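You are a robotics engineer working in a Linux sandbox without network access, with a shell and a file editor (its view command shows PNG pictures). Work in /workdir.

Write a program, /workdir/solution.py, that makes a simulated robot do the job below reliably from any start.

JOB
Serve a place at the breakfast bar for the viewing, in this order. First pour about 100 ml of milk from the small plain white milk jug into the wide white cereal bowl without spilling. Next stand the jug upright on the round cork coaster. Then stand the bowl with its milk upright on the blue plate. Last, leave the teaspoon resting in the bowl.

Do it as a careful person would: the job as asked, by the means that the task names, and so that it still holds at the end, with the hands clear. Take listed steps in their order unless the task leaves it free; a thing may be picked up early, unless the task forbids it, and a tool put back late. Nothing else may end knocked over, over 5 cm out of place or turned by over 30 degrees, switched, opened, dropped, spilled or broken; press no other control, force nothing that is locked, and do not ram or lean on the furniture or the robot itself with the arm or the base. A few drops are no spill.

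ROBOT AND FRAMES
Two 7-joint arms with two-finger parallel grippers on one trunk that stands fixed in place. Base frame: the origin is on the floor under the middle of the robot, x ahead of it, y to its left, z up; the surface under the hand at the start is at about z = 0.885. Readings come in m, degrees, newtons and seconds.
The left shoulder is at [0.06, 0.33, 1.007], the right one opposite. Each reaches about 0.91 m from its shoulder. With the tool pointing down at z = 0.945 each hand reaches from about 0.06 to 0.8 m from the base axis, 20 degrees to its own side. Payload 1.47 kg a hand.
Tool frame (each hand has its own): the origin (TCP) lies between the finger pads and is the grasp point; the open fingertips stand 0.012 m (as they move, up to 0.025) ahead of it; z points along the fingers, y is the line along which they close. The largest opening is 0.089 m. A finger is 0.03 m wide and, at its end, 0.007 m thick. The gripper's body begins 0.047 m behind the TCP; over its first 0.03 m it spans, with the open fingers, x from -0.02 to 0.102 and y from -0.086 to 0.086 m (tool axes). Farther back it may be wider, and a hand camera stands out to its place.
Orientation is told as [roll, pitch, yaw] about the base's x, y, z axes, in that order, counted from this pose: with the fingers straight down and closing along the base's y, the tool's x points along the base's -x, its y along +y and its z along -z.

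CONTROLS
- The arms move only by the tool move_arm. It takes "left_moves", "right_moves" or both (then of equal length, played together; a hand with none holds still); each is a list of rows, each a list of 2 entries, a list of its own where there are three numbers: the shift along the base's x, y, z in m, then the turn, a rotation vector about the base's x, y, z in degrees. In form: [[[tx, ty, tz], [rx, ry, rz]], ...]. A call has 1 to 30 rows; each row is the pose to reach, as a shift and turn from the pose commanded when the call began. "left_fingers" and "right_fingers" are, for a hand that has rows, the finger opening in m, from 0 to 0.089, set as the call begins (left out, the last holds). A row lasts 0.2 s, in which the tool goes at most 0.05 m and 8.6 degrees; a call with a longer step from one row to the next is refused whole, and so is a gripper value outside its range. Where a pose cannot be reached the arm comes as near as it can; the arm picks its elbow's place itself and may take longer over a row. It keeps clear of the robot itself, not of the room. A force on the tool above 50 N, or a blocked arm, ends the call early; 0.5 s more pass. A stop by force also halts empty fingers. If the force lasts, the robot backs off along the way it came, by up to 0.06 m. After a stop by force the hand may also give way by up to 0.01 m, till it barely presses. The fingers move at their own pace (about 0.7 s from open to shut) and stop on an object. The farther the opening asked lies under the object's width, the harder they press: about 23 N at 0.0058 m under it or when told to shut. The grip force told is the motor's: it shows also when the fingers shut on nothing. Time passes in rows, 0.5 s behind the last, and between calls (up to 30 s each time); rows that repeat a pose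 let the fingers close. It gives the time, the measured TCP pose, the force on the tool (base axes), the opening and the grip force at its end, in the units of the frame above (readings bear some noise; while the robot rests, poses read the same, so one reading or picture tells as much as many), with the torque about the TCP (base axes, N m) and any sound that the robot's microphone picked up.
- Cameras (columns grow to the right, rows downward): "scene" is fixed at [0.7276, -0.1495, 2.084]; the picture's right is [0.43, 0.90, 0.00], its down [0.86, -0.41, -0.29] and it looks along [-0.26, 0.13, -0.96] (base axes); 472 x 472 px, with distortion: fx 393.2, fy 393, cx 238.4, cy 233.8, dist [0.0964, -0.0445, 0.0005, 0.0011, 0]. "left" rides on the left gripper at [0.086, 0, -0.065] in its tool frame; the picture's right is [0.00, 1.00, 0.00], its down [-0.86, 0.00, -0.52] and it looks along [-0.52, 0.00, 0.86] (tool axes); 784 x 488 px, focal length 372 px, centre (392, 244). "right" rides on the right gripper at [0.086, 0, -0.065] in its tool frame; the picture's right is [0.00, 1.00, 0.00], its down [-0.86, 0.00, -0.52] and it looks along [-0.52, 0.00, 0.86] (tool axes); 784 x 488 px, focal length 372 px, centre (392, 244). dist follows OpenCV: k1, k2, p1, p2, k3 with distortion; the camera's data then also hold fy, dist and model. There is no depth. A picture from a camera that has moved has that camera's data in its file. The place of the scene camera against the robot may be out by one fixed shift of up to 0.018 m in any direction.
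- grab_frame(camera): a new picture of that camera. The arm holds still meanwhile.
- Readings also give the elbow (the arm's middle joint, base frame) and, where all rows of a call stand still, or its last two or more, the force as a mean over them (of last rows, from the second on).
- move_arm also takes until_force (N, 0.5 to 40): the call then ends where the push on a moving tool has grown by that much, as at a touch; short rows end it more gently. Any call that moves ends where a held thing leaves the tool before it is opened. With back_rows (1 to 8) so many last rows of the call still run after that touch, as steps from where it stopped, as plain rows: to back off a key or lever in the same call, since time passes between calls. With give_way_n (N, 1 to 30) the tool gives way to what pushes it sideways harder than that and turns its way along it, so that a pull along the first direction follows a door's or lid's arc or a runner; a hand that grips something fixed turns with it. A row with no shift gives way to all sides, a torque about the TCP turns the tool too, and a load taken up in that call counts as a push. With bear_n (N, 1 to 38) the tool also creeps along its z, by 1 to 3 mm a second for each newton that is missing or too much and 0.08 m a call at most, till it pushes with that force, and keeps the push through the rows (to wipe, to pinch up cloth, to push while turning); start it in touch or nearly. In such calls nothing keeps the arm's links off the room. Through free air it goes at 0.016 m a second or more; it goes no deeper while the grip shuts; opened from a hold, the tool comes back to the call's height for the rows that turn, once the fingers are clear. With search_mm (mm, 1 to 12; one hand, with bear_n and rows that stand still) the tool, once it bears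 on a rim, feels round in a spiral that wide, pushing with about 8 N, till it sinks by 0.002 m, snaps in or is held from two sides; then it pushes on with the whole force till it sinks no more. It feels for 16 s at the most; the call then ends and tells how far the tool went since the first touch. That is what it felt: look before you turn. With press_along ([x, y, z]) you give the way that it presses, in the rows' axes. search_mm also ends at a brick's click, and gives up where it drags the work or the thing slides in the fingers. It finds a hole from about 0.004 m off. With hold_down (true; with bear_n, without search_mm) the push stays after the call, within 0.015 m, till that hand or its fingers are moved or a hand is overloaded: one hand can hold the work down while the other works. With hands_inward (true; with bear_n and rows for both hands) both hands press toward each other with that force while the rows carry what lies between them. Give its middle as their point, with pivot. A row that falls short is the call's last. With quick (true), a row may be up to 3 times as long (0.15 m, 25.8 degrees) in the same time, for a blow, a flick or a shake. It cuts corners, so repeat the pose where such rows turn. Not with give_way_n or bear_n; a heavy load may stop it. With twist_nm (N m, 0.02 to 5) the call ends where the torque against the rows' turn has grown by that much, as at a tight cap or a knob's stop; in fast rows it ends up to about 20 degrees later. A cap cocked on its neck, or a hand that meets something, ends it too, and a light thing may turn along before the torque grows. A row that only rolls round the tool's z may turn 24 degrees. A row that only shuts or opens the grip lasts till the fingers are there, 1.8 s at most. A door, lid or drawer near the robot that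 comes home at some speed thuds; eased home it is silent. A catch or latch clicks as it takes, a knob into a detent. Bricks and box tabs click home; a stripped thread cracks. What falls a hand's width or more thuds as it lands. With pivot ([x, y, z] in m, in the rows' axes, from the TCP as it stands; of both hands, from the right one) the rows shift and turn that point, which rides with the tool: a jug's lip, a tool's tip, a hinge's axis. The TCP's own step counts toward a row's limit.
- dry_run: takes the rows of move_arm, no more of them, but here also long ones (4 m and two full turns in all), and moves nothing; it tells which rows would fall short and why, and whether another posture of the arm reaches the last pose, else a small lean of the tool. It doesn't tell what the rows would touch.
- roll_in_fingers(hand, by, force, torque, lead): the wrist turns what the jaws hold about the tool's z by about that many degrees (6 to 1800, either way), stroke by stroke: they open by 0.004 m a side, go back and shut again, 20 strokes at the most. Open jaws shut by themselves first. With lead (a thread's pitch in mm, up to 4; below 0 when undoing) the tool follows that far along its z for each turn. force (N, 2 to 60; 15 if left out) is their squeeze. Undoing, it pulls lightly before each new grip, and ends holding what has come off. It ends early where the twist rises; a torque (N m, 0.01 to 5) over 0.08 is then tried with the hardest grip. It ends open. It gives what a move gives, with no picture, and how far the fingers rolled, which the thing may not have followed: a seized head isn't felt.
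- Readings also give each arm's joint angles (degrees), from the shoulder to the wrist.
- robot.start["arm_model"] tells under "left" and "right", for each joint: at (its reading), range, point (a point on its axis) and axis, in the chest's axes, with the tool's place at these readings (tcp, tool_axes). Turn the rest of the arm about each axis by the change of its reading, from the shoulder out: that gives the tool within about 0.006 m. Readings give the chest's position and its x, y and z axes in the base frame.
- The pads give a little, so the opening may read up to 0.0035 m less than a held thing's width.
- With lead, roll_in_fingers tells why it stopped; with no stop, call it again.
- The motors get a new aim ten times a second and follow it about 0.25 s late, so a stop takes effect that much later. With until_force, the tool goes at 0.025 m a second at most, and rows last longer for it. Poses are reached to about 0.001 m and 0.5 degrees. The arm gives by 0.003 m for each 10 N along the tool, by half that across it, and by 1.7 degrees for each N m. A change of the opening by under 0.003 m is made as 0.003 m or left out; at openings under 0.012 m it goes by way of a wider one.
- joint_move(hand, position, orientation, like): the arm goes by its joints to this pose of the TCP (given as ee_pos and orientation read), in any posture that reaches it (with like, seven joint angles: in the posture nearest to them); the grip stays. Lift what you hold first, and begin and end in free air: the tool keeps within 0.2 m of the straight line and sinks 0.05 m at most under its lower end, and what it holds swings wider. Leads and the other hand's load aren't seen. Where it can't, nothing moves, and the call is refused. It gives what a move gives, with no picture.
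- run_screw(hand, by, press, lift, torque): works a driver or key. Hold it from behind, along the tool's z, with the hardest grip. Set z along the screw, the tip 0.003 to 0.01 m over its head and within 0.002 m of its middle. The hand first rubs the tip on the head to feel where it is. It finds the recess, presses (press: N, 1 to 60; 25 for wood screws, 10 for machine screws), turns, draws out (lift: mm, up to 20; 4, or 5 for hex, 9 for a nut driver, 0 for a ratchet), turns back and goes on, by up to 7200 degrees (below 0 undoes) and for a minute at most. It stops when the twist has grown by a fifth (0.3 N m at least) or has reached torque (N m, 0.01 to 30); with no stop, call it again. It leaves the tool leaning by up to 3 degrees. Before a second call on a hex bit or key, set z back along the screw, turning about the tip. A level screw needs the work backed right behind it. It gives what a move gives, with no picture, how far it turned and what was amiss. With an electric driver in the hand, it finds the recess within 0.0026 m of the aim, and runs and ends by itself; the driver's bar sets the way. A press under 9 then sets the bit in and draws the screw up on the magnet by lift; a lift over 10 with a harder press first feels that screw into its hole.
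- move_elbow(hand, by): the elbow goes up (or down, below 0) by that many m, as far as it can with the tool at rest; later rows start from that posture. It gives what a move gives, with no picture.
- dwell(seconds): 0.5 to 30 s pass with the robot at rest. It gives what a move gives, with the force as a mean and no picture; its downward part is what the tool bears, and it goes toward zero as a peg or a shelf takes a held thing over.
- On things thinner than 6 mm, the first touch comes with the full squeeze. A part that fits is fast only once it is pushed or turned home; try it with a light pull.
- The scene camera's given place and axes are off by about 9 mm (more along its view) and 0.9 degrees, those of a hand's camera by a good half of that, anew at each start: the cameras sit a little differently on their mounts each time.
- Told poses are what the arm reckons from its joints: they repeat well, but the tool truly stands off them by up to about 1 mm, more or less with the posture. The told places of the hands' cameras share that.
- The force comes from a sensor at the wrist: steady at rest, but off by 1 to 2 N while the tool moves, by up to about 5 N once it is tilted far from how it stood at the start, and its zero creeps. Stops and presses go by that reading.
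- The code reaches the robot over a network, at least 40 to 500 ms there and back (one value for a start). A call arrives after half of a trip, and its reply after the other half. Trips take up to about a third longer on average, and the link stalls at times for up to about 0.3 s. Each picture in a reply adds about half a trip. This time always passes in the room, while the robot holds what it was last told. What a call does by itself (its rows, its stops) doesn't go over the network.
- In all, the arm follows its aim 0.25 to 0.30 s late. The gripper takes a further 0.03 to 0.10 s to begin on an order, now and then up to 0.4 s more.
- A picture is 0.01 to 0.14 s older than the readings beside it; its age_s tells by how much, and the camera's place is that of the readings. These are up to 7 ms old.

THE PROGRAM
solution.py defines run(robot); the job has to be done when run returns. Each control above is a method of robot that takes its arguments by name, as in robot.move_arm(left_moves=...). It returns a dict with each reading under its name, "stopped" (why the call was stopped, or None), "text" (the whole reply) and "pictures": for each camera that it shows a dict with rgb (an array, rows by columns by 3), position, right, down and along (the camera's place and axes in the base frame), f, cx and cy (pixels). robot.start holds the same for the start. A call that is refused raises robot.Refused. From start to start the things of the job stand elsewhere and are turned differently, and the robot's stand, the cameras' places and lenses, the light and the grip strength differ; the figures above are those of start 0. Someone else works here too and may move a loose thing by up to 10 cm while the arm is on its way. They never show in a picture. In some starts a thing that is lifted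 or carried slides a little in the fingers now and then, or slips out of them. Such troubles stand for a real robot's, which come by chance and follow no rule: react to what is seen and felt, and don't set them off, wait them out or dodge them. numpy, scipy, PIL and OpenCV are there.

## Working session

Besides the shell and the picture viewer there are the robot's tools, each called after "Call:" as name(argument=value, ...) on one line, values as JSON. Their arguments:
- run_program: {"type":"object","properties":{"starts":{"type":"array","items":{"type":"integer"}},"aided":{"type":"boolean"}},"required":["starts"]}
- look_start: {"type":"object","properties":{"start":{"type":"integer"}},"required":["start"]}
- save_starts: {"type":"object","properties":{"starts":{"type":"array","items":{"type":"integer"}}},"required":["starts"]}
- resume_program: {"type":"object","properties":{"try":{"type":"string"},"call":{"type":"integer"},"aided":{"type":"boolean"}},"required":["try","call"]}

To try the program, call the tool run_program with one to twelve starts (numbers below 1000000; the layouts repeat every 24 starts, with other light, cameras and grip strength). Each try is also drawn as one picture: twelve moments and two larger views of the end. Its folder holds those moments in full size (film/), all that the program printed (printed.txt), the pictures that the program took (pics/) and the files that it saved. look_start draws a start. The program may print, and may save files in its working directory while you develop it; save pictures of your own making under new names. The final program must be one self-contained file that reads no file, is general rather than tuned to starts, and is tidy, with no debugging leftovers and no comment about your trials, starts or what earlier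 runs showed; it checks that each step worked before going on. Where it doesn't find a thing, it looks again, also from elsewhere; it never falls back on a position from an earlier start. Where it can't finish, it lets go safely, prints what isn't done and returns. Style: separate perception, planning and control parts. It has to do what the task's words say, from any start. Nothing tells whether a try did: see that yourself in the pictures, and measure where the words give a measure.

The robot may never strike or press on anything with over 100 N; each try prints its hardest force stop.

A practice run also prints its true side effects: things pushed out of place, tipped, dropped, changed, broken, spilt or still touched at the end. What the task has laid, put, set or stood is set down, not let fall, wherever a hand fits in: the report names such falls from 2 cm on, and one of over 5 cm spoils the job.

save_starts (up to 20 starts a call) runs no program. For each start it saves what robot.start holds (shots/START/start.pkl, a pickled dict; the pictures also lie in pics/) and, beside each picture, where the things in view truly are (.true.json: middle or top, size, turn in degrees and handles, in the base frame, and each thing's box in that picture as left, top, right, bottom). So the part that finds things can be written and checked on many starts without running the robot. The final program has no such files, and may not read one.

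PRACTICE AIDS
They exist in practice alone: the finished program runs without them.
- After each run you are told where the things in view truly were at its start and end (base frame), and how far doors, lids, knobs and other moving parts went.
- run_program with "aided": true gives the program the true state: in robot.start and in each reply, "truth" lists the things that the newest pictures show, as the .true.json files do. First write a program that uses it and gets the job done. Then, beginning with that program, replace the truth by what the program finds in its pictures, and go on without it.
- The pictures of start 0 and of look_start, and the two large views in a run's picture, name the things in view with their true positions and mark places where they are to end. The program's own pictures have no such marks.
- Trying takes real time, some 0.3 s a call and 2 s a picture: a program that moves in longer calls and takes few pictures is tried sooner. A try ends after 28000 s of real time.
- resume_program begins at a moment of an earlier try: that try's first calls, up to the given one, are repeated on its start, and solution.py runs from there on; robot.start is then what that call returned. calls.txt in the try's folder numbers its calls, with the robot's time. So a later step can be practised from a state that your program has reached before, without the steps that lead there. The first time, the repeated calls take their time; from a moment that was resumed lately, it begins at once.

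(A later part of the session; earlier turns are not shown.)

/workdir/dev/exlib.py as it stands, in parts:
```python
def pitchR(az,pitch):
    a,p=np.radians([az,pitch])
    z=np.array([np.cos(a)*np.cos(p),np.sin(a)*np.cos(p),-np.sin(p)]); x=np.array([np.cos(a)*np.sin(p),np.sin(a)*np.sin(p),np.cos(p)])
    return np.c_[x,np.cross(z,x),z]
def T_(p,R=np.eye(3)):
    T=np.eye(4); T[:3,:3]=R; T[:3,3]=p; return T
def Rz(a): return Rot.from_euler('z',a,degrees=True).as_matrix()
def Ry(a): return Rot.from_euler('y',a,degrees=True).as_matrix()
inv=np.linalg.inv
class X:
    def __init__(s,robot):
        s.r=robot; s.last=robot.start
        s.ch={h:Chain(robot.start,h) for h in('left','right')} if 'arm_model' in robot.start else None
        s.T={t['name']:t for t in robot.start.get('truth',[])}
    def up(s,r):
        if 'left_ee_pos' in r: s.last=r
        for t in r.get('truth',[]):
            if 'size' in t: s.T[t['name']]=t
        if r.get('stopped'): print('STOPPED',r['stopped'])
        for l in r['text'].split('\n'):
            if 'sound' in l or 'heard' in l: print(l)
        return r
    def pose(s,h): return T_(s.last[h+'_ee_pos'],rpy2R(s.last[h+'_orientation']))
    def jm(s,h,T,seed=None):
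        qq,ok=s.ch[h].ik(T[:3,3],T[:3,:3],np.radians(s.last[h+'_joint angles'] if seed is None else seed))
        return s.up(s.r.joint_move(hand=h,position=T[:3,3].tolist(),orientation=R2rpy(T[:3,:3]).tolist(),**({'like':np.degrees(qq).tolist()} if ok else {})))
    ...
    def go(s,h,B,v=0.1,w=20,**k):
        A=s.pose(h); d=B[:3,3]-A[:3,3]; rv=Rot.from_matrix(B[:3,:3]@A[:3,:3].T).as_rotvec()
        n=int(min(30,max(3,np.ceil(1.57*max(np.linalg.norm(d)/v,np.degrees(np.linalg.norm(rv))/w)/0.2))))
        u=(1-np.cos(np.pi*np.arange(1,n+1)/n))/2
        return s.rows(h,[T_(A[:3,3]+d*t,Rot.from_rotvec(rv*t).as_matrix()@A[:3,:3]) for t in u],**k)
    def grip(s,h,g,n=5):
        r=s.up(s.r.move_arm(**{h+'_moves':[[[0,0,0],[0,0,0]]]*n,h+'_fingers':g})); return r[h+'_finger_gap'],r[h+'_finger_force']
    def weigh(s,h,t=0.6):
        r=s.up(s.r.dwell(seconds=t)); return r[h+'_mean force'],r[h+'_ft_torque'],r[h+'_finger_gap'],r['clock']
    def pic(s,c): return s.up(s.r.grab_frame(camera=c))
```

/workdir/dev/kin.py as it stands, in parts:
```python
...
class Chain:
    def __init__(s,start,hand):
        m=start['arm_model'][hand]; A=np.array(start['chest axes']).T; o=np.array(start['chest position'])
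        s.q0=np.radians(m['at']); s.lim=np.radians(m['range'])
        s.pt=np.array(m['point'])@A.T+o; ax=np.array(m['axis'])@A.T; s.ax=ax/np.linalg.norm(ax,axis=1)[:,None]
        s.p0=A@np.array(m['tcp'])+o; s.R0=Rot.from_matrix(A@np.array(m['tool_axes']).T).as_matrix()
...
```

Call:
run_program(starts=[9], aided=true)

```text
start 9: the program ran to its end; ended at 199 s after 117 calls; force stops 0; side effects: milk jug is still touched; picture: runs/006_start9/film.png
truly, at the start (base frame, m): milk jug middle [0.742, 0.047, 0.935], turned -180.0 degrees; cereal bowl middle [0.364, -0.442, 0.919], turned -31.0 degrees; coaster middle [0.857, -0.149, 0.888], turned -82.0 degrees; side plate middle [0.35, -0.035, 0.903], turned -90.0 degrees; teaspoon middle [0.387, 0.292, 0.892], turned 158.0 degrees; tap lever middle [0.64, 0.545, 0.966], turned to 0.0 degrees (shut 0.0, open 50.0); teacup middle [0.595, 0.41, 0.92], turned 110.0 degrees; washing-up liquid pump middle [0.588, 0.73, 1.043], slid to -0.0 (shut 0.0, open 0.013); round place mat middle [0.35, 0.655, 0.887], turned -90.0 degrees; teapot lid middle [0.71, 0.303, 0.992], turned -90.0 degrees; washing-up liquid bottle middle [0.575, 0.73, 0.946], turned -90.0 degrees; tea tray middle [0.66, 0.305, 0.893], turned -90.0 degrees; teapot middle [0.71, 0.305, 0.936], turned -90.0 degrees; teacup middle [0.595, 0.2, 0.92], turned -110.0 degrees; tea bag middle [0.731, 0.445, 0.894]; plug middle [0.678, 0.71, 0.901], turned 90.0 degrees
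truly, at the end (base frame, m): milk jug middle [0.328, -0.38, 1.028], turned 121.0 degrees; cereal bowl middle [0.364, -0.442, 0.919], turned -31.0 degrees; coaster middle [0.857, -0.149, 0.888], turned -82.0 degrees; side plate middle [0.35, -0.035, 0.903], turned -90.0 degrees; teaspoon middle [0.387, 0.292, 0.892], turned 158.0 degrees; dinner plate middle [0.35, -0.035, 0.899], turned -90.0 degrees; round place mat middle [0.35, -0.035, 0.886], turned -90.0 degrees
truly, parts that move: tap lever turns from 0 (shut) to 50 (open) degrees: 0 at the start, 0 to 0 on the way, 0 at the end; washing-up liquid pump slides from 0 (shut) to 13 (open) mm: -0 at the start, -0 to -0 on the way, -0 at the end
-3.35], [-0.15, -0.14, -0.01], 0.0619, 144.8)
after 60 ([-0.7, -0.06, -3.13], [0.07, -0.04, 0.08], 0.0619, 150.9)
{'name': 'milk jug', 'centre': [0.328, -0.38, 1.028], 'size': [0.115, 0.075, 0.1], 'yaw': 121.0, 'tilt': 2, 'foot_top_z': [0.976, 1.08], 'handles': [[0.3, -0.334, 1.04]]} {'name': 'cereal bowl', 'centre': [0.364, -0.442, 0.919], 'size': [0.15, 0.148, 0.068], 'yaw': -31.0, 'tilt': 0, 'foot_top_z': [0.885, 0.953]}
before ([-0.66, -0.03, -3.1], [0.07, -0.04, 0.07], 0.0619, 152.2)
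65 [41.5, -43.7, -47.4, 129.4, -15.2, 91.2, 66.1]
    ([-0.43, 0.32, -2.92], [-0.18, -0.12, 0.0], 0.0619, 158.2)
    ([-0.43, 0.33, -2.88], [-0.18, -0.12, -0.01], 0.0619, 159.4)
    ([-0.45, 0.33, -2.87], [-0.17, -0.14, -0.02], 0.0619, 160.6)
after 65 ([-0.67, -0.05, -2.88], [0.06, -0.03, 0.07], 0.0619, 166.7)
{'name': 'milk jug', 'centre': [0.328, -0.38, 1.028], 'size': [0.115, 0.075, 0.1], 'yaw': 121.0, 'tilt': 2, 'foot_top_z': [0.977, 1.08], 'handles': [[0.3, -0.334, 1.04]]} {'name': 'cereal bowl', 'centre': [0.364, -0.442, 0.919], 'size': [0.15, 0.148, 0.068], 'yaw': -31.0, 'tilt': 0, 'foot_top_z': [0.885, 0.953]}
before ([-0.64, -0.03, -2.9], [0.06, -0.03, 0.06], 0.0619, 168.1)
70 [43.5, -41.8, -51.9, 126.5, -11.8, 93.2, 63.5]
    ([-0.51, 0.4, -2.7], [-0.19, -0.15, -0.02], 0.0619, 174.3)
    ([-0.49, 0.39, -2.63], [-0.19, -0.14, -0.02], 0.0619, 175.5)
    ([-0.47, 0.39, -2.65], [-0.17, -0.15, -0.02], 0.0619, 176.7)
after 70 ([-0.63, 0.1, -2.82], [0.02, -0.05, 0.06], 0.0619, 182.7)
{'name': 'milk jug', 'centre': [0.328, -0.38, 1.028], 'size': [0.115, 0.075, 0.1], 'yaw': 121.0, 'tilt': 2, 'foot_top_z': [0.977, 1.08], 'handles': [[0.301, -0.334, 1.041]]} {'name': 'cereal bowl', 'centre': [0.364, -0.442, 0.919], 'size': [0.15, 0.148, 0.068], 'yaw': -31.0, 'tilt': 0, 'foot_top_z': [0.885, 0.953]}
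before ([-0.67, 0.1, -2.81], [0.02, -0.05, 0.07], 0.0619, 184.1)
75 [45.6, -39.1, -56.2, 123.6, -8.6, 95.4, 60.5]
    ([-0.49, 0.42, -2.52], [-0.2, -0.14, -0.01], 0.0619, 190.1)
    ([-0.5, 0.4, -2.49], [-0.18, -0.14, -0.02], 0.0619, 191.3)
    ([-0.5, 0.39, -2.46], [-0.2, -0.16, -0.02], 0.0619, 192.5)
after 75 ([-0.85, -0.09, -2.36], [0.07, -0.05, 0.1], 0.0619, 198.6)
{'name': 'milk jug', 'centre': [0.328, -0.38, 1.028], 'size': [0.115, 0.075, 0.1], 'yaw': 121.0, 'tilt': 1, 'foot_top_z': [0.977, 1.08], 'handles': [[0.3, -0.334, 1.041]]} {'name': 'cereal bowl', 'centre': [0.364, -0.442, 0.919], 'size': [0.15, 0.148, 0.068], 'yaw': -31.0, 'tilt': 0, 'foot_top_z': [0.885, 0.953]}
```

```bash
cd /workdir/runs/006_start9; grep -v "^{" printed.txt; cat > /workdir/dev/mos.py <<'E'
import sys,glob
from PIL import Image,ImageDraw
def mos(files,out,cols=3,scale=0.65):
    ims=[Image.open(f).convert('RGB') for f in files]
    w,h=int(784*scale),int(488*scale)
    im=Image.new('RGB',(w*cols,h*((len(ims)+cols-1)//cols)))
    for i,(x,f) in enumerate(zip(ims,files)):
        x.thumbnail((w,h)); ImageDraw.Draw(x).text((3,3),f.split('/')[-1],fill=(255,0,0)); im.paste(x,((i%cols)*w,(i//cols)*h))
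    im.save(out)
if __name__=='__main__':
    mos(sys.argv[4:],'/workdir/pics/'+sys.argv[1],int(sys.argv[2]),float(sys.argv[3]))
E
ls pics/*.png | tr '\n' ' '; python3 /workdir/dev/mos.py m0.png 4 0.55 $(ls pics/*right.png | tail -n +2); python3 /workdir/dev/mos.py m1.png 3 0.65 $(ls pics/*left.png | tail -n +2)
```

```text
0.11 (0.0619, 28.1) [-0.5, 0.5, 0.2]
0.102 (0.0619, 27.5) [-0.5, 0.0, 0.2]
0.094 (0.0619, 27.6) [-0.3, 0.1, 0.5]
0.086 (0.0636, 28.1) [-0.2, 0.3, 0.4]
0.078 (0.0664, 27.6) [0.3, -1.8, 0.7]
0.07 (0.068, 28.0) [-2.7, -1.0, 4.3]
empty ([-0.25, -0.02, 0.29], [0.01, 0.0, 0.0], 0.0888, 48.3)
(0.0624, 27.6)
held ([-0.32, 0.0, -3.48], [0.0, 0.03, -0.02], 0.0624, 53.5)
[31.9, -57.4, -2.8, 155.0, -50.8, 85.5, 96.1]
before ([-0.31, -0.13, -3.44], [0.05, -0.01, 0.05], 0.0624, 72.7)
35 [35.0, -53.2, -24.2, 141.5, -31.8, 86.7, 80.6]
    ([-0.33, 0.12, -3.54], [-0.09, -0.08, 0.01], 0.0619, 78.7)
    ([-0.33, 0.1, -3.54], [-0.09, -0.07, 0.01], 0.0619, 79.9)
    ([-0.34, 0.09, -3.55], [-0.08, -0.08, 0.01], 0.0619, 81.1)
after 35 ([-0.45, -0.05, -3.48], [0.04, -0.02, 0.05], 0.0619, 87.2)
before ([-0.45, -0.02, -3.49], [0.05, -0.04, 0.06], 0.0619, 88.5)
45 [37.2, -51.2, -31.8, 138.5, -27.3, 87.4, 76.7]
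    ([-0.15, 0.19, -3.45], [-0.13, -0.1, 0.0], 0.0619, 94.7)
    ([-0.18, 0.22, -3.48], [-0.13, -0.07, 0.01], 0.0619, 95.9)
    ([-0.18, 0.25, -3.51], [-0.16, -0.09, 0.0], 0.0619, 97.1)
after 45 ([-0.46, -0.02, -3.46], [0.05, -0.02, 0.04], 0.0619, 103.2)
before ([-0.46, -0.01, -3.49], [0.04, -0.05, 0.06], 0.0619, 104.5)
50 [37.9, -49.3, -35.6, 136.8, -24.5, 87.6, 74.1]
    ([-0.28, 0.28, -3.42], [-0.16, -0.11, 0.01], 0.0619, 110.6)
    ([-0.31, 0.28, -3.44], [-0.15, -0.09, 0.01], 0.0619, 111.8)
    ([-0.32, 0.26, -3.44], [-0.15, -0.12, 0.01], 0.0619, 113.1)
after 50 ([-0.48, 0.01, -3.42], [0.05, -0.03, 0.06], 0.0619, 119.1)
before ([-0.5, 0.06, -3.46], [0.03, -0.02, 0.03], 0.0619, 120.5)
55 [38.2, -47.8, -39.3, 135.4, -21.6, 87.6, 71.4]
    ([-0.37, 0.34, -3.34], [-0.18, -0.13, 0.0], 0.0619, 126.5)
    ([-0.42, 0.3, -3.34], [-0.18, -0.13, 0.0], 0.0619, 127.7)
    ([-0.41, 0.26, -3.3], [-0.18, -0.13, 0.0], 0.0619, 128.9)
after 55 ([-0.62, -0.1, -3.28], [0.1, -0.04, 0.08], 0.0619, 135.0)
before ([-0.61, -0.1, -3.31], [0.08, -0.02, 0.05], 0.0619, 136.3)
60 [39.9, -45.9, -43.3, 132.4, -18.5, 89.3, 68.8]
    ([-0.45, 0.19, -3.39], [-0.15, -0.14, -0.01], 0.0619, 142.4)
    ([-0.47, 0.21, -3.39], [-0.14, -0.13, -0.01], 0.0619, 143.6)
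    ([-0.46, 0.27, -3.35], [-0.15, -0.14, -0.01], 0.0619, 144.8)
after 60 ([-0.7, -0.06, -3.13], [0.07, -0.04, 0.08], 0.0619, 150.9)
before ([-0.66, -0.03, -3.1], [0.07, -0.04, 0.07], 0.0619, 152.2)
65 [41.5, -43.7, -47.4, 129.4, -15.2, 91.2, 66.1]
    ([-0.43, 0.32, -2.92], [-0.18, -0.12, 0.0], 0.0619, 158.2)
    ([-0.43, 0.33, -2.88], [-0.18, -0.12, -0.01], 0.0619, 159.4)
    ([-0.45, 0.33, -2.87], [-0.17, -0.14, -0.02], 0.0619, 160.6)
after 65 ([-0.67, -0.05, -2.88], [0.06, -0.03, 0.07], 0.0619, 166.7)
before ([-0.64, -0.03, -2.9], [0.06, -0.03, 0.06], 0.0619, 168.1)
70 [43.5, -41.8, -51.9, 126.5, -11.8, 93.2, 63.5]
    ([-0.51, 0.4, -2.7], [-0.19, -0.15, -0.02], 0.0619, 174.3)
    ([-0.49, 0.39, -2.63], [-0.19, -0.14, -0.02], 0.0619, 175.5)
    ([-0.47, 0.39, -2.65], [-0.17, -0.15, -0.02], 0.0619, 176.7)
after 70 ([-0.63, 0.1, -2.82], [0.02, -0.05, 0.06], 0.0619, 182.7)
before ([-0.67, 0.1, -2.81], [0.02, -0.05, 0.07], 0.0619, 184.1)
75 [45.6, -39.1, -56.2, 123.6, -8.6, 95.4, 60.5]
    ([-0.49, 0.42, -2.52], [-0.2, -0.14, -0.01], 0.0619, 190.1)
    ([-0.5, 0.4, -2.49], [-0.18, -0.14, -0.02], 0.0619, 191.3)
    ([-0.5, 0.39, -2.46], [-0.2, -0.16, -0.02], 0.0619, 192.5)
after 75 ([-0.85, -0.09, -2.36], [0.07, -0.05, 0.1], 0.0619, 198.6)
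pics/000_left.png pics/000_right.png pics/000_scene.png pics/004_right.png pics/006_right.png pics/032_right.png pics/036_right.png pics/039_right.png pics/046_right.png pics/047_left.png pics/051_left.png pics/056_right.png pics/060_right.png pics/064_left.png pics/068_right.png pics/072_right.png pics/076_left.png pics/080_right.png pics/084_right.png pics/088_left.png pics/092_right.png pics/096_right.png pics/100_left.png pics/104_right.png pics/108_right.png pics/111_left.png pics/116_right.png pics/120_right.png pics/123_left.png pics/128_right.png pics/131_right.png pics/135_left.png pics/139_right.png pics/142_right.png 
```

View /workdir/pics/m0.png

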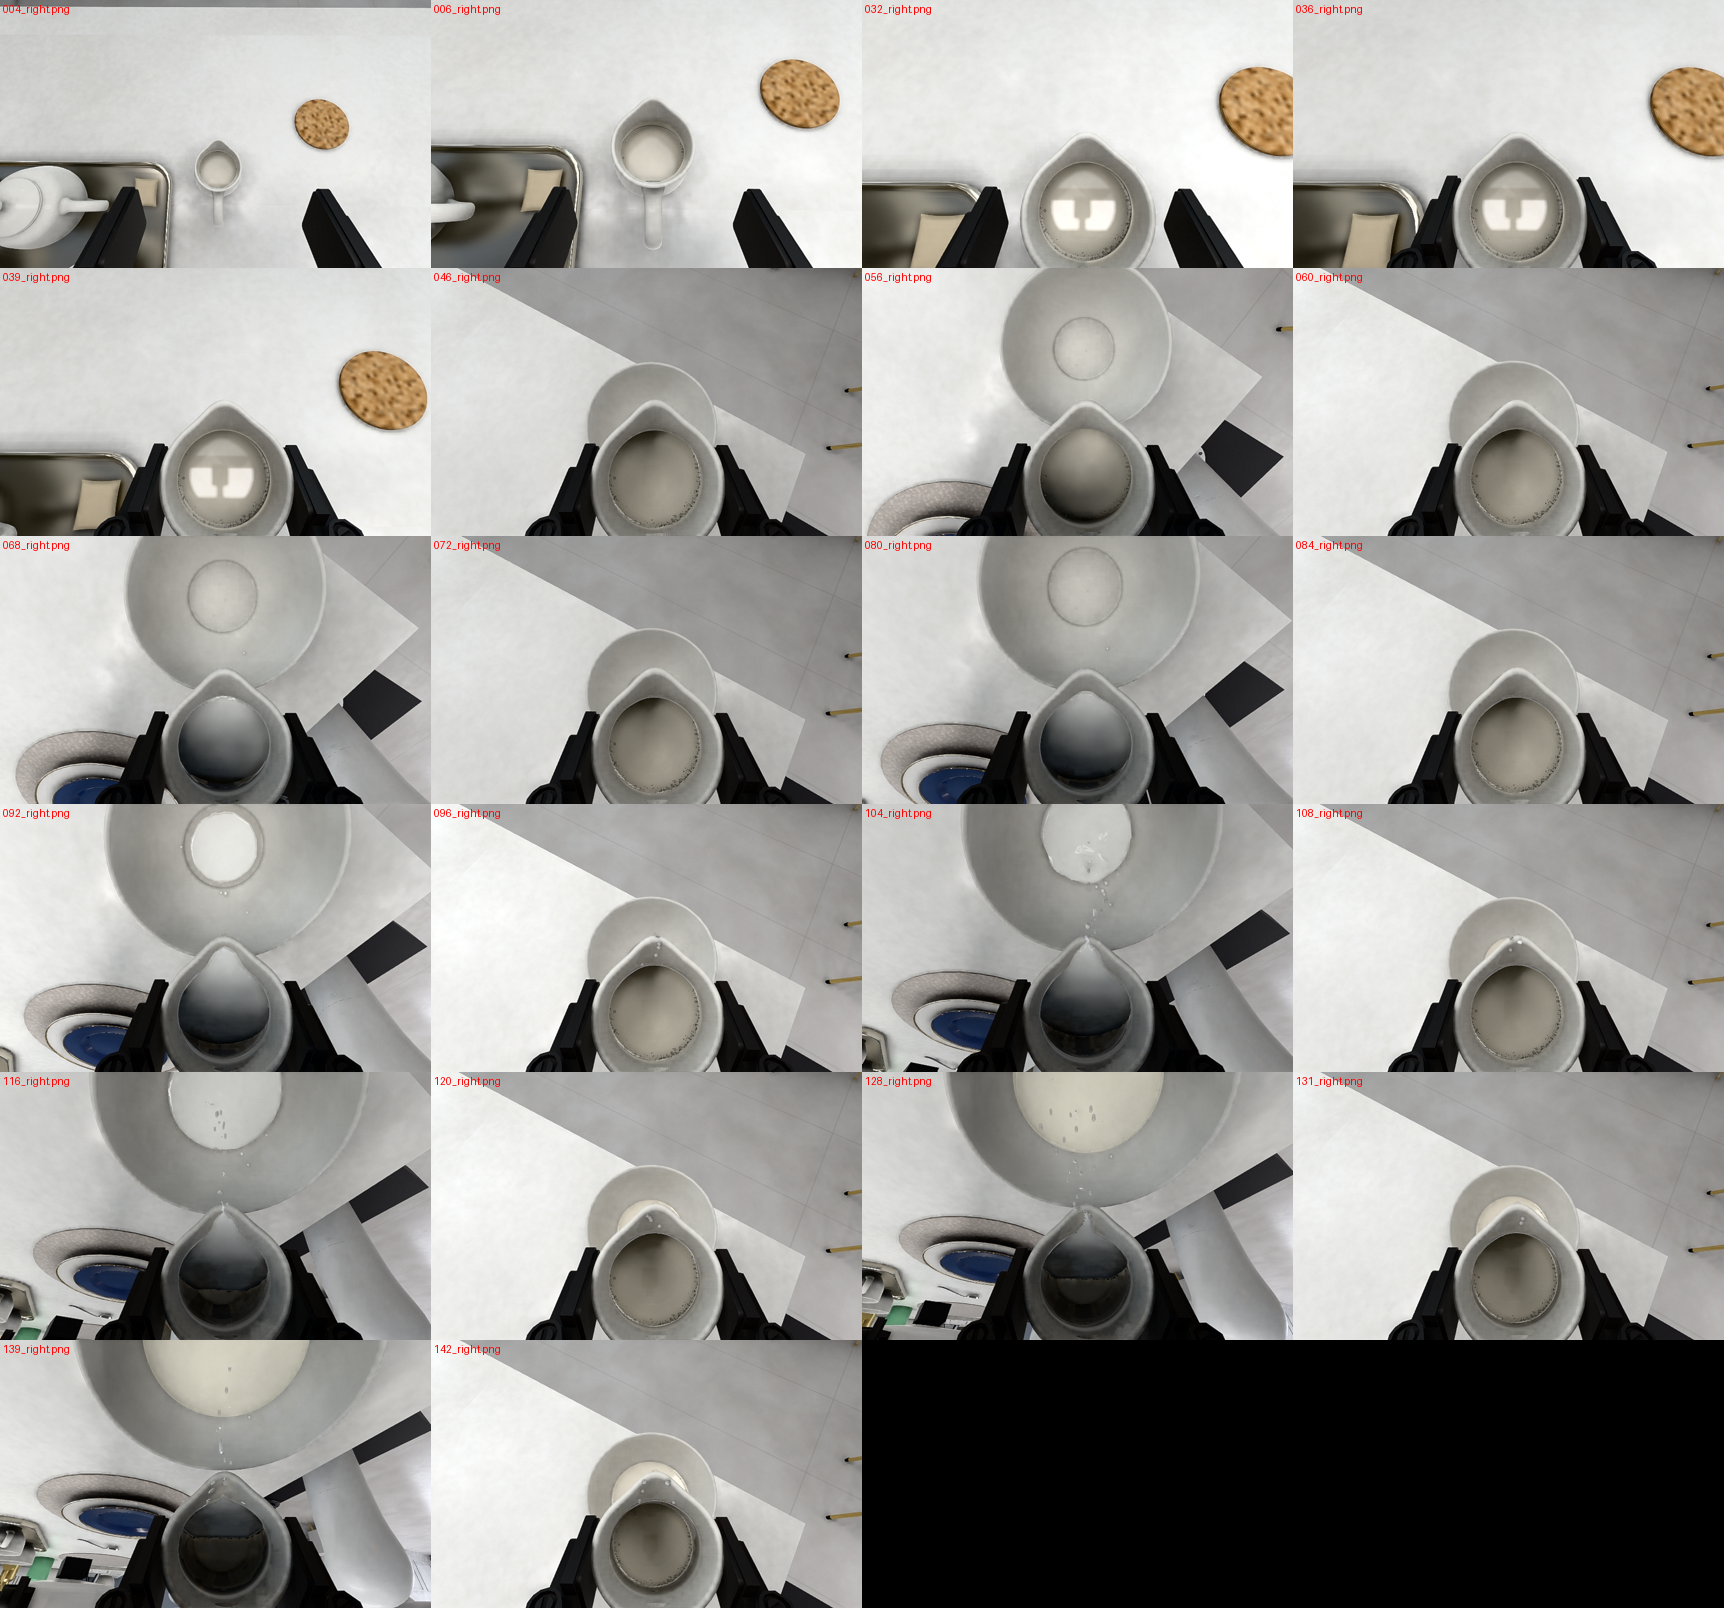

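View /workdir/pics/m1.png

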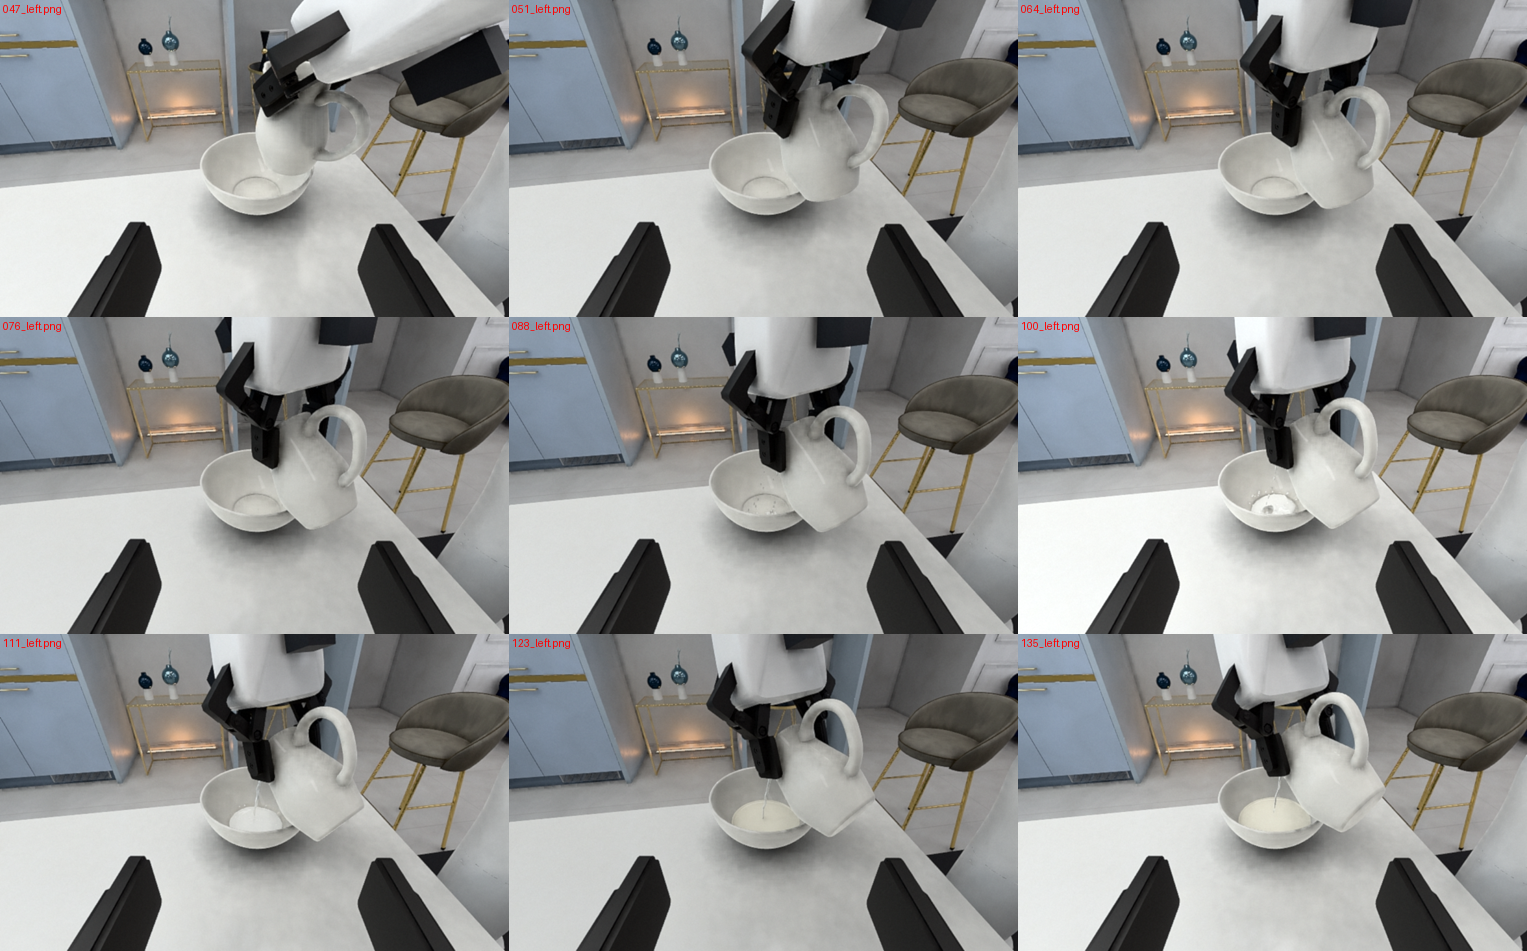

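```bash
cd /workdir/dev; python3 - <<'E'
import pickle
d=pickle.load(open('../shots/9/start.pkl','rb'))
open('model9.py','w').write('MODEL9='+repr({k:d[k] for k in('arm_model','chest axes','chest position')})+'\n')
E
cat > ex4.py <<'E'
def run(robot):
    robot.start.update(MODEL9) if 'arm_model' not in robot.start else None
    x=X(robot); H='right'
    x.up(robot.dwell(seconds=0.5))
    x.ch={h:Chain(MODEL9,h) for h in('left','right')}
    b=np.array([0.364,-0.442,0.885]); c=np.array([0.857,-0.149,0.891]); pl=np.array([0.35,-0.035,0.90])
    G=T_([-0.006,0,0.092],pitchR(0,42))
    x.jm('left',T_([0.3,0.4,1.25],pitchR(20,80)),[-10,-20,0,90,0,100,0])
    lip=np.array([0.036,0,0.1]); az=-60
    def P(t):
        lp=b*[1,1,0]+Rz(az)@[-0.02,0,0]+[0,0,0.953+np.interp(t,[0,30,55,90],[0.125,0.09,0.045,0.04])]
        return T_(lp,Rz(az)@Ry(t))@T_(-lip)@G
    x.go(H,P(25)); x.pic(H); x.go(H,P(0))
    x.go(H,T_([0.55,-0.25,1.1],pitchR(-10,42)))
    C=T_(c,Rz(13))
    x.go(H,T_([-0.1,0,0.08])@C@G); x.pic(H)
    x.go(H,T_([0,0,0.015])@C@G); print(x.weigh(H))
    r=x.go(H,T_([0,0,-0.01])@C@G,v=0.01,until_force=3); print(r['text']); print(x.weigh(H))
    x.grip(H,0.089); x.go(H,x.pose(H)@T_([0,0,-0.08])); x.pic(H); print(x.T['milk jug'])
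    x.go(H,T_([0.55,-0.3,1.15],pitchR(-10,70)))
    beta=0; lean=20
    B=T_([0,0,0],Rz(beta))@T_([0.0705,0,0.063],Ry(lean)@pitchR(-90,90))
    x.jm(H,T_(b+[0,0,0.1])@B); x.pic(H); x.grip(H,0.04)
    x.go(H,T_(b)@B@T_([0,0,-0.05])); x.go(H,T_(b)@B); x.pic(H); print('empty',x.weigh(H))
    print(x.grip(H,0.0),x.weigh(H)); x.pic(H); print(x.T['cereal bowl'])
    x.go(H,T_(b+[0,0,0.04])@B); print('held',x.weigh(H)); x.pic(H); print(x.T['cereal bowl'])
    x.go(H,T_(b+[0,0,0.07])@B)
    x.go(H,T_(pl+[0,0,0.055],Rz(60))@B); x.pic(H); print(x.T['cereal bowl'],x.weigh(H))
    r=x.go(H,T_(pl+[0,0,-0.02],Rz(60))@B,v=0.02,until_force=3); print(r['text']); print(x.weigh(H)); x.pic(H); print(x.T['cereal bowl'])
    x.grip(H,0.03); x.go(H,x.pose(H)@T_([0,0,-0.06])); x.pic(H); print(x.T['cereal bowl'])
    x.go(H,T_([0,0,0.1])@x.pose(H))
    x.jm(H,T_([0.08,-0.68,1.25],pitchR(-90,80)),[-90,-20,0,90,0,100,0])
    H='left'
    S=T_([0.387,0.292,0.885],Rz(158)); GS=T_([-0.02,0,0.0265],pitchR(180,90))
    x.jm(H,T_([0,0,0.1])@S@GS); x.pic(H); x.grip(H,0.035)
    x.go(H,T_([0,0,0.01])@S@GS); x.pic(H)
    r=x.go(H,T_([0,0,-0.01])@S@GS,v=0.01,until_force=2); print(r['text'])
    x.go(H,T_([0,0,0.003])@x.pose(H)); print(x.weigh(H),x.last['left_ee_pos'])
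    GS=inv(S)@x.pose(H)
    print(x.grip(H,0.0),x.weigh(H)); x.pic(H)
    x.go(H,T_([0,0,0.15])@S@GS); x.pic(H); print(x.T['teaspoon'],x.weigh(H))
    bb=np.array(x.T['cereal bowl']['centre'])-[0,0,0.034]
    E=T_(bb,Rz(130))@T_([-0.004,0,0.012],Ry(28))@T_([-0.045,0,0])
    x.go(H,T_([0,0,0.1])@E@GS); x.pic(H)
    x.go(H,T_([0,0,0.015])@E@GS); x.pic(H)
    r=x.go(H,T_([0,0,-0.01])@E@GS,v=0.01,until_force=1.5); print(r['text'],(T_([0,0,0])@E@GS)[:3,3]); x.pic(H); print(x.T['teaspoon'])
    x.grip(H,0.03); x.go(H,x.pose(H)@T_([0,0,-0.08])); x.pic(H); print(x.T['teaspoon'],x.T['cereal bowl'])
E
cat kin.py exlib.py model9.py ex4.py > ../solution.py; tail -3 ../runs/006_start9/calls.txt
```

```text
115 197.4 s move_arm
116 198.6 s dwell
117 198.7 s grab_frame
```

Call:
resume_program(try="006_start9", call=116, aided=true)

```text
start 9: the program ran to its end; ended at 312 s after 64 calls; force stops 0; side effects: none; picture: runs/007_start9/film.png
truly, at the start (base frame, m): milk jug middle [0.742, 0.047, 0.935], turned -180.0 degrees; cereal bowl middle [0.364, -0.442, 0.919], turned -31.0 degrees; coaster middle [0.857, -0.149, 0.888], turned -82.0 degrees; side plate middle [0.35, -0.035, 0.903], turned -90.0 degrees; teaspoon middle [0.387, 0.292, 0.892], turned 158.0 degrees; tap lever middle [0.64, 0.545, 0.966], turned to 0.0 degrees (shut 0.0, open 50.0); teacup middle [0.595, 0.41, 0.92], turned 110.0 degrees; washing-up liquid pump middle [0.588, 0.73, 1.043], slid to -0.0 (shut 0.0, open 0.013); round place mat middle [0.35, 0.655, 0.887], turned -90.0 degrees; teapot lid middle [0.71, 0.303, 0.992], turned -90.0 degrees; washing-up liquid bottle middle [0.575, 0.73, 0.946], turned -90.0 degrees; tea tray middle [0.66, 0.305, 0.893], turned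 -90.0 degrees; teapot middle [0.71, 0.305, 0.936], turned -90.0 degrees; teacup middle [0.595, 0.2, 0.92], turned -110.0 degrees; tea bag middle [0.731, 0.445, 0.894]; plug middle [0.678, 0.71, 0.901], turned 90.0 degrees
truly, at the end (base frame, m): milk jug middle [0.845, -0.154, 0.941], turned -166.0 degrees; cereal bowl middle [0.35, -0.039, 0.932], turned 30.0 degrees; coaster middle [0.857, -0.149, 0.888], turned -82.0 degrees; side plate middle [0.35, -0.035, 0.903], turned -90.0 degrees; teaspoon middle [0.375, -0.069, 0.947], turned 129.0 degrees; dinner plate middle [0.35, -0.035, 0.899], turned -90.0 degrees; round place mat middle [0.35, -0.035, 0.886], turned -90.0 degrees; teacup middle [0.595, 0.2, 0.92], turned -110.0 degrees
truly, parts that move: tap lever turns from 0 (shut) to 50 (open) degrees: 0 at the start, 0 to 0 on the way, 0 at the end; washing-up liquid pump slides from 0 (shut) to 13 (open) mm: -0 at the start, -0 to -0 on the way, -0 at the end
]
right_finger_gap: 0.03
right_finger_force: 0.1
right_joint angles: [-85.7, -23.0, -0.3, 94.3, -0.9, 98.9, 3.6]
right_elbow: [0.0551, -0.2641, 1.2971]
left joints allow a turn about the tool's z of: [170.0, -240.0]
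chest position: [-0.0, -0.0, 1.007]
chest axes: [[1.0, 0.0, 0.0], [0.0, 1.0, 0.0], [0.0, 0.0, 1.0]]
stopped in row 11 (left hand): the force on the tool changed by as much as was asked; the commanded pose now lies on the row's line, as far along as the tool got
([-0.13, -0.18, -0.24], [0.02, -0.02, 0.0], 0.0349, 289.3) [0.4058, 0.2851, 0.9126]
(0.008, 27.9) ([0.01, 0.06, -0.18], [-0.02, -0.01, 0.0], 0.008, 292.5)
{'name': 'teaspoon', 'centre': [0.387, 0.292, 1.042], 'size': [0.14, 0.029, 0.014], 'yaw': 158.0, 'tilt': 0, 'foot_top_z': [1.034, 1.049], 'handles': [[0.405, 0.284, 1.042]]} ([-0.17, 0.01, -0.43], [0.0, -0.03, 0.0], 0.008, 297.1)
STOPPED stopped in row 6 (left hand): the force on the tool changed by as much as was asked; the commanded pose now lies on the row's line, as far along as the tool got
clock: 308.0
left_ee_pos: [0.3802, -0.0747, 0.979]
left_orientation: [0.1, 28.5, 130.0]
left_force: [-0.9, -0.4, 0.7]
left_ft_torque: [0.17, -0.01, 0.06]
left_finger_gap: 0.008
left_finger_force: 27.8
left_joint angles: [19.9, -9.3, 31.8, 134.9, 8.9, 24.7, -4.6]
left_elbow: [0.048, 0.3049, 1.303]
right_ee_pos: [0.0797, -0.6798, 1.2503]
right_orientation: [0.1, 9.9, 90.2]
right_force: [-0.8, 0.8, 0.4]
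right_ft_torque: [-0.1, -0.1, 0.03]
right_finger_gap: 0.03
right_finger_force: 0.1
right_joint angles: [-85.7, -23.0, -0.3, 94.3, -0.9, 98.9, 3.6]
right_elbow: [0.0551, -0.2641, 1.2971]
left joints allow a turn about the tool's z of: [180.0, -220.0]
chest position: [-0.0001, 0.0001, 1.007]
chest axes: [[1.0, 0.0, 0.0001], [0.0, 1.0, -0.0001], [-0.0001, 0.0001, 1.0]]
stopped in row 6 (left hand): the force on the tool changed by as much as was asked; the commanded pose now lies on the row's line, as far along as the tool got [ 0.38063601 -0.07469883  0.96489244]
{'name': 'teaspoon', 'centre': [0.375, -0.069, 0.952], 'size': [0.14, 0.029, 0.014], 'yaw': 129.0, 'tilt': 29, 'foot_top_z': [0.912, 0.992], 'handles': [[0.386, -0.082, 0.961]]}
{'name': 'teaspoon', 'centre': [0.375, -0.069, 0.947], 'size': [0.14, 0.029, 0.014], 'yaw': 129.0, 'tilt': 37, 'foot_top_z': [0.9, 0.995], 'handles': [[0.385, -0.081, 0.959]]} {'name': 'cereal bowl', 'centre': [0.35, -0.039, 0.932], 'size': [0.15, 0.148, 0.068], 'yaw': 30.0, 'tilt': 0, 'foot_top_z': [0.898, 0.966]}
```

```bash
cd /workdir/runs/007_start9; grep -v -E "^(left_|right_|chest|clock|left joints|right joints)" printed.txt | cut -c1-330; grep -E "right_ee_pos|left_ee_pos" printed.txt; python3 /workdir/dev/mos.py m0.png 4 0.55 $(ls pics/*.png | grep -v scene | tail -n 19)
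```

```text
([-0.81, 0.33, -2.46], [-0.04, -0.02, -0.06], 0.0619, 222.2)
STOPPED stopped in row 15 (right hand): the force on the tool changed by as much as was asked; the commanded pose now lies on the row's line, as far along as the tool got
stopped in row 15 (right hand): the force on the tool changed by as much as was asked; the commanded pose now lies on the row's line, as far along as the tool got
([-0.67, 0.36, -1.6], [-0.03, -0.01, -0.04], 0.0619, 227.1)
{'name': 'milk jug', 'centre': [0.845, -0.154, 0.941], 'size': [0.115, 0.075, 0.1], 'yaw': -166.0, 'tilt': 0, 'foot_top_z': [0.891, 0.991], 'handles': [[0.793, -0.167, 0.954]]}
empty ([-0.66, 0.82, 0.43], [-0.11, -0.13, 0.04], 0.0397, 245.8)
(0.0115, 27.9) ([-1.37, 0.77, 0.36], [-0.11, -0.33, 0.03], 0.0115, 249.1)
{'name': 'cereal bowl', 'centre': [0.36, -0.443, 0.919], 'size': [0.15, 0.148, 0.068], 'yaw': -31.0, 'tilt': 0, 'foot_top_z': [0.885, 0.953]}
held ([-0.72, 0.79, -3.91], [-0.1, -0.43, 0.04], 0.0115, 251.9)
{'name': 'cereal bowl', 'centre': [0.361, -0.442, 0.961], 'size': [0.15, 0.148, 0.068], 'yaw': -31.0, 'tilt': 1, 'foot_top_z': [0.926, 0.996]}
{'name': 'cereal bowl', 'centre': [0.348, -0.037, 0.99], 'size': [0.15, 0.148, 0.068], 'yaw': 29.0, 'tilt': 0, 'foot_top_z': [0.955, 1.024]} ([-0.74, 0.56, -3.86], [0.22, -0.27, 0.06], 0.0115, 261.5)
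STOPPED stopped in row 23 (right hand): the force on the tool changed by as much as was asked; the commanded pose now lies on the row's line, as far along as the tool got
stopped in row 23 (right hand): the force on the tool changed by as much as was asked; the commanded pose now lies on the row's line, as far along as the tool got
([-0.91, 0.66, -2.68], [0.17, -0.25, 0.05], 0.0115, 267.9)
{'name': 'cereal bowl', 'centre': [0.349, -0.038, 0.932], 'size': [0.15, 0.148, 0.068], 'yaw': 29.0, 'tilt': 0, 'foot_top_z': [0.898, 0.967]}
{'name': 'cereal bowl', 'centre': [0.349, -0.038, 0.932], 'size': [0.15, 0.148, 0.068], 'yaw': 29.0, 'tilt': 0, 'foot_top_z': [0.898, 0.966]}
STOPPED stopped in row 11 (left hand): the force on the tool changed by as much as was asked; the commanded pose now lies on the row's line, as far along as the tool got
stopped in row 11 (left hand): the force on the tool changed by as much as was asked; the commanded pose now lies on the row's line, as far along as the tool got
([-0.13, -0.18, -0.24], [0.02, -0.02, 0.0], 0.0349, 289.3) [0.4058, 0.2851, 0.9126]
(0.008, 27.9) ([0.01, 0.06, -0.18], [-0.02, -0.01, 0.0], 0.008, 292.5)
{'name': 'teaspoon', 'centre': [0.387, 0.292, 1.042], 'size': [0.14, 0.029, 0.014], 'yaw': 158.0, 'tilt': 0, 'foot_top_z': [1.034, 1.049], 'handles': [[0.405, 0.284, 1.042]]} ([-0.17, 0.01, -0.43], [0.0, -0.03, 0.0], 0.008, 297.1)
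STOPPED stopped in row 6 (left hand): the force on the tool changed by as much as was asked; the commanded pose now lies on the row's line, as far along as the tool got
stopped in row 6 (left hand): the force on the tool changed by as much as was asked; the commanded pose now lies on the row's line, as far along as the tool got [ 0.38063601 -0.07469883  0.96489244]
{'name': 'teaspoon', 'centre': [0.375, -0.069, 0.952], 'size': [0.14, 0.029, 0.014], 'yaw': 129.0, 'tilt': 29, 'foot_top_z': [0.912, 0.992], 'handles': [[0.386, -0.082, 0.961]]}
{'name': 'teaspoon', 'centre': [0.375, -0.069, 0.947], 'size': [0.14, 0.029, 0.014], 'yaw': 129.0, 'tilt': 37, 'foot_top_z': [0.9, 0.995], 'handles': [[0.385, -0.081, 0.959]]} {'name': 'cereal bowl', 'centre': [0.35, -0.039, 0.932], 'size': [0.15, 0.148, 0.068], 'yaw': 30.0, 'tilt': 0, 'foot_top_z': [0.898, 0.966]}
left_ee_pos: [0.3004, 0.4, 1.2497]
right_ee_pos: [0.8512, -0.1502, 0.9817]
left_ee_pos: [0.3004, 0.4, 1.2497]
right_ee_pos: [0.3857, 0.026, 0.9596]
left_ee_pos: [0.4051, 0.2846, 0.9097]
right_ee_pos: [0.0798, -0.6799, 1.2503]
left_ee_pos: [0.3802, -0.0747, 0.979]
right_ee_pos: [0.0797, -0.6798, 1.2503]
```

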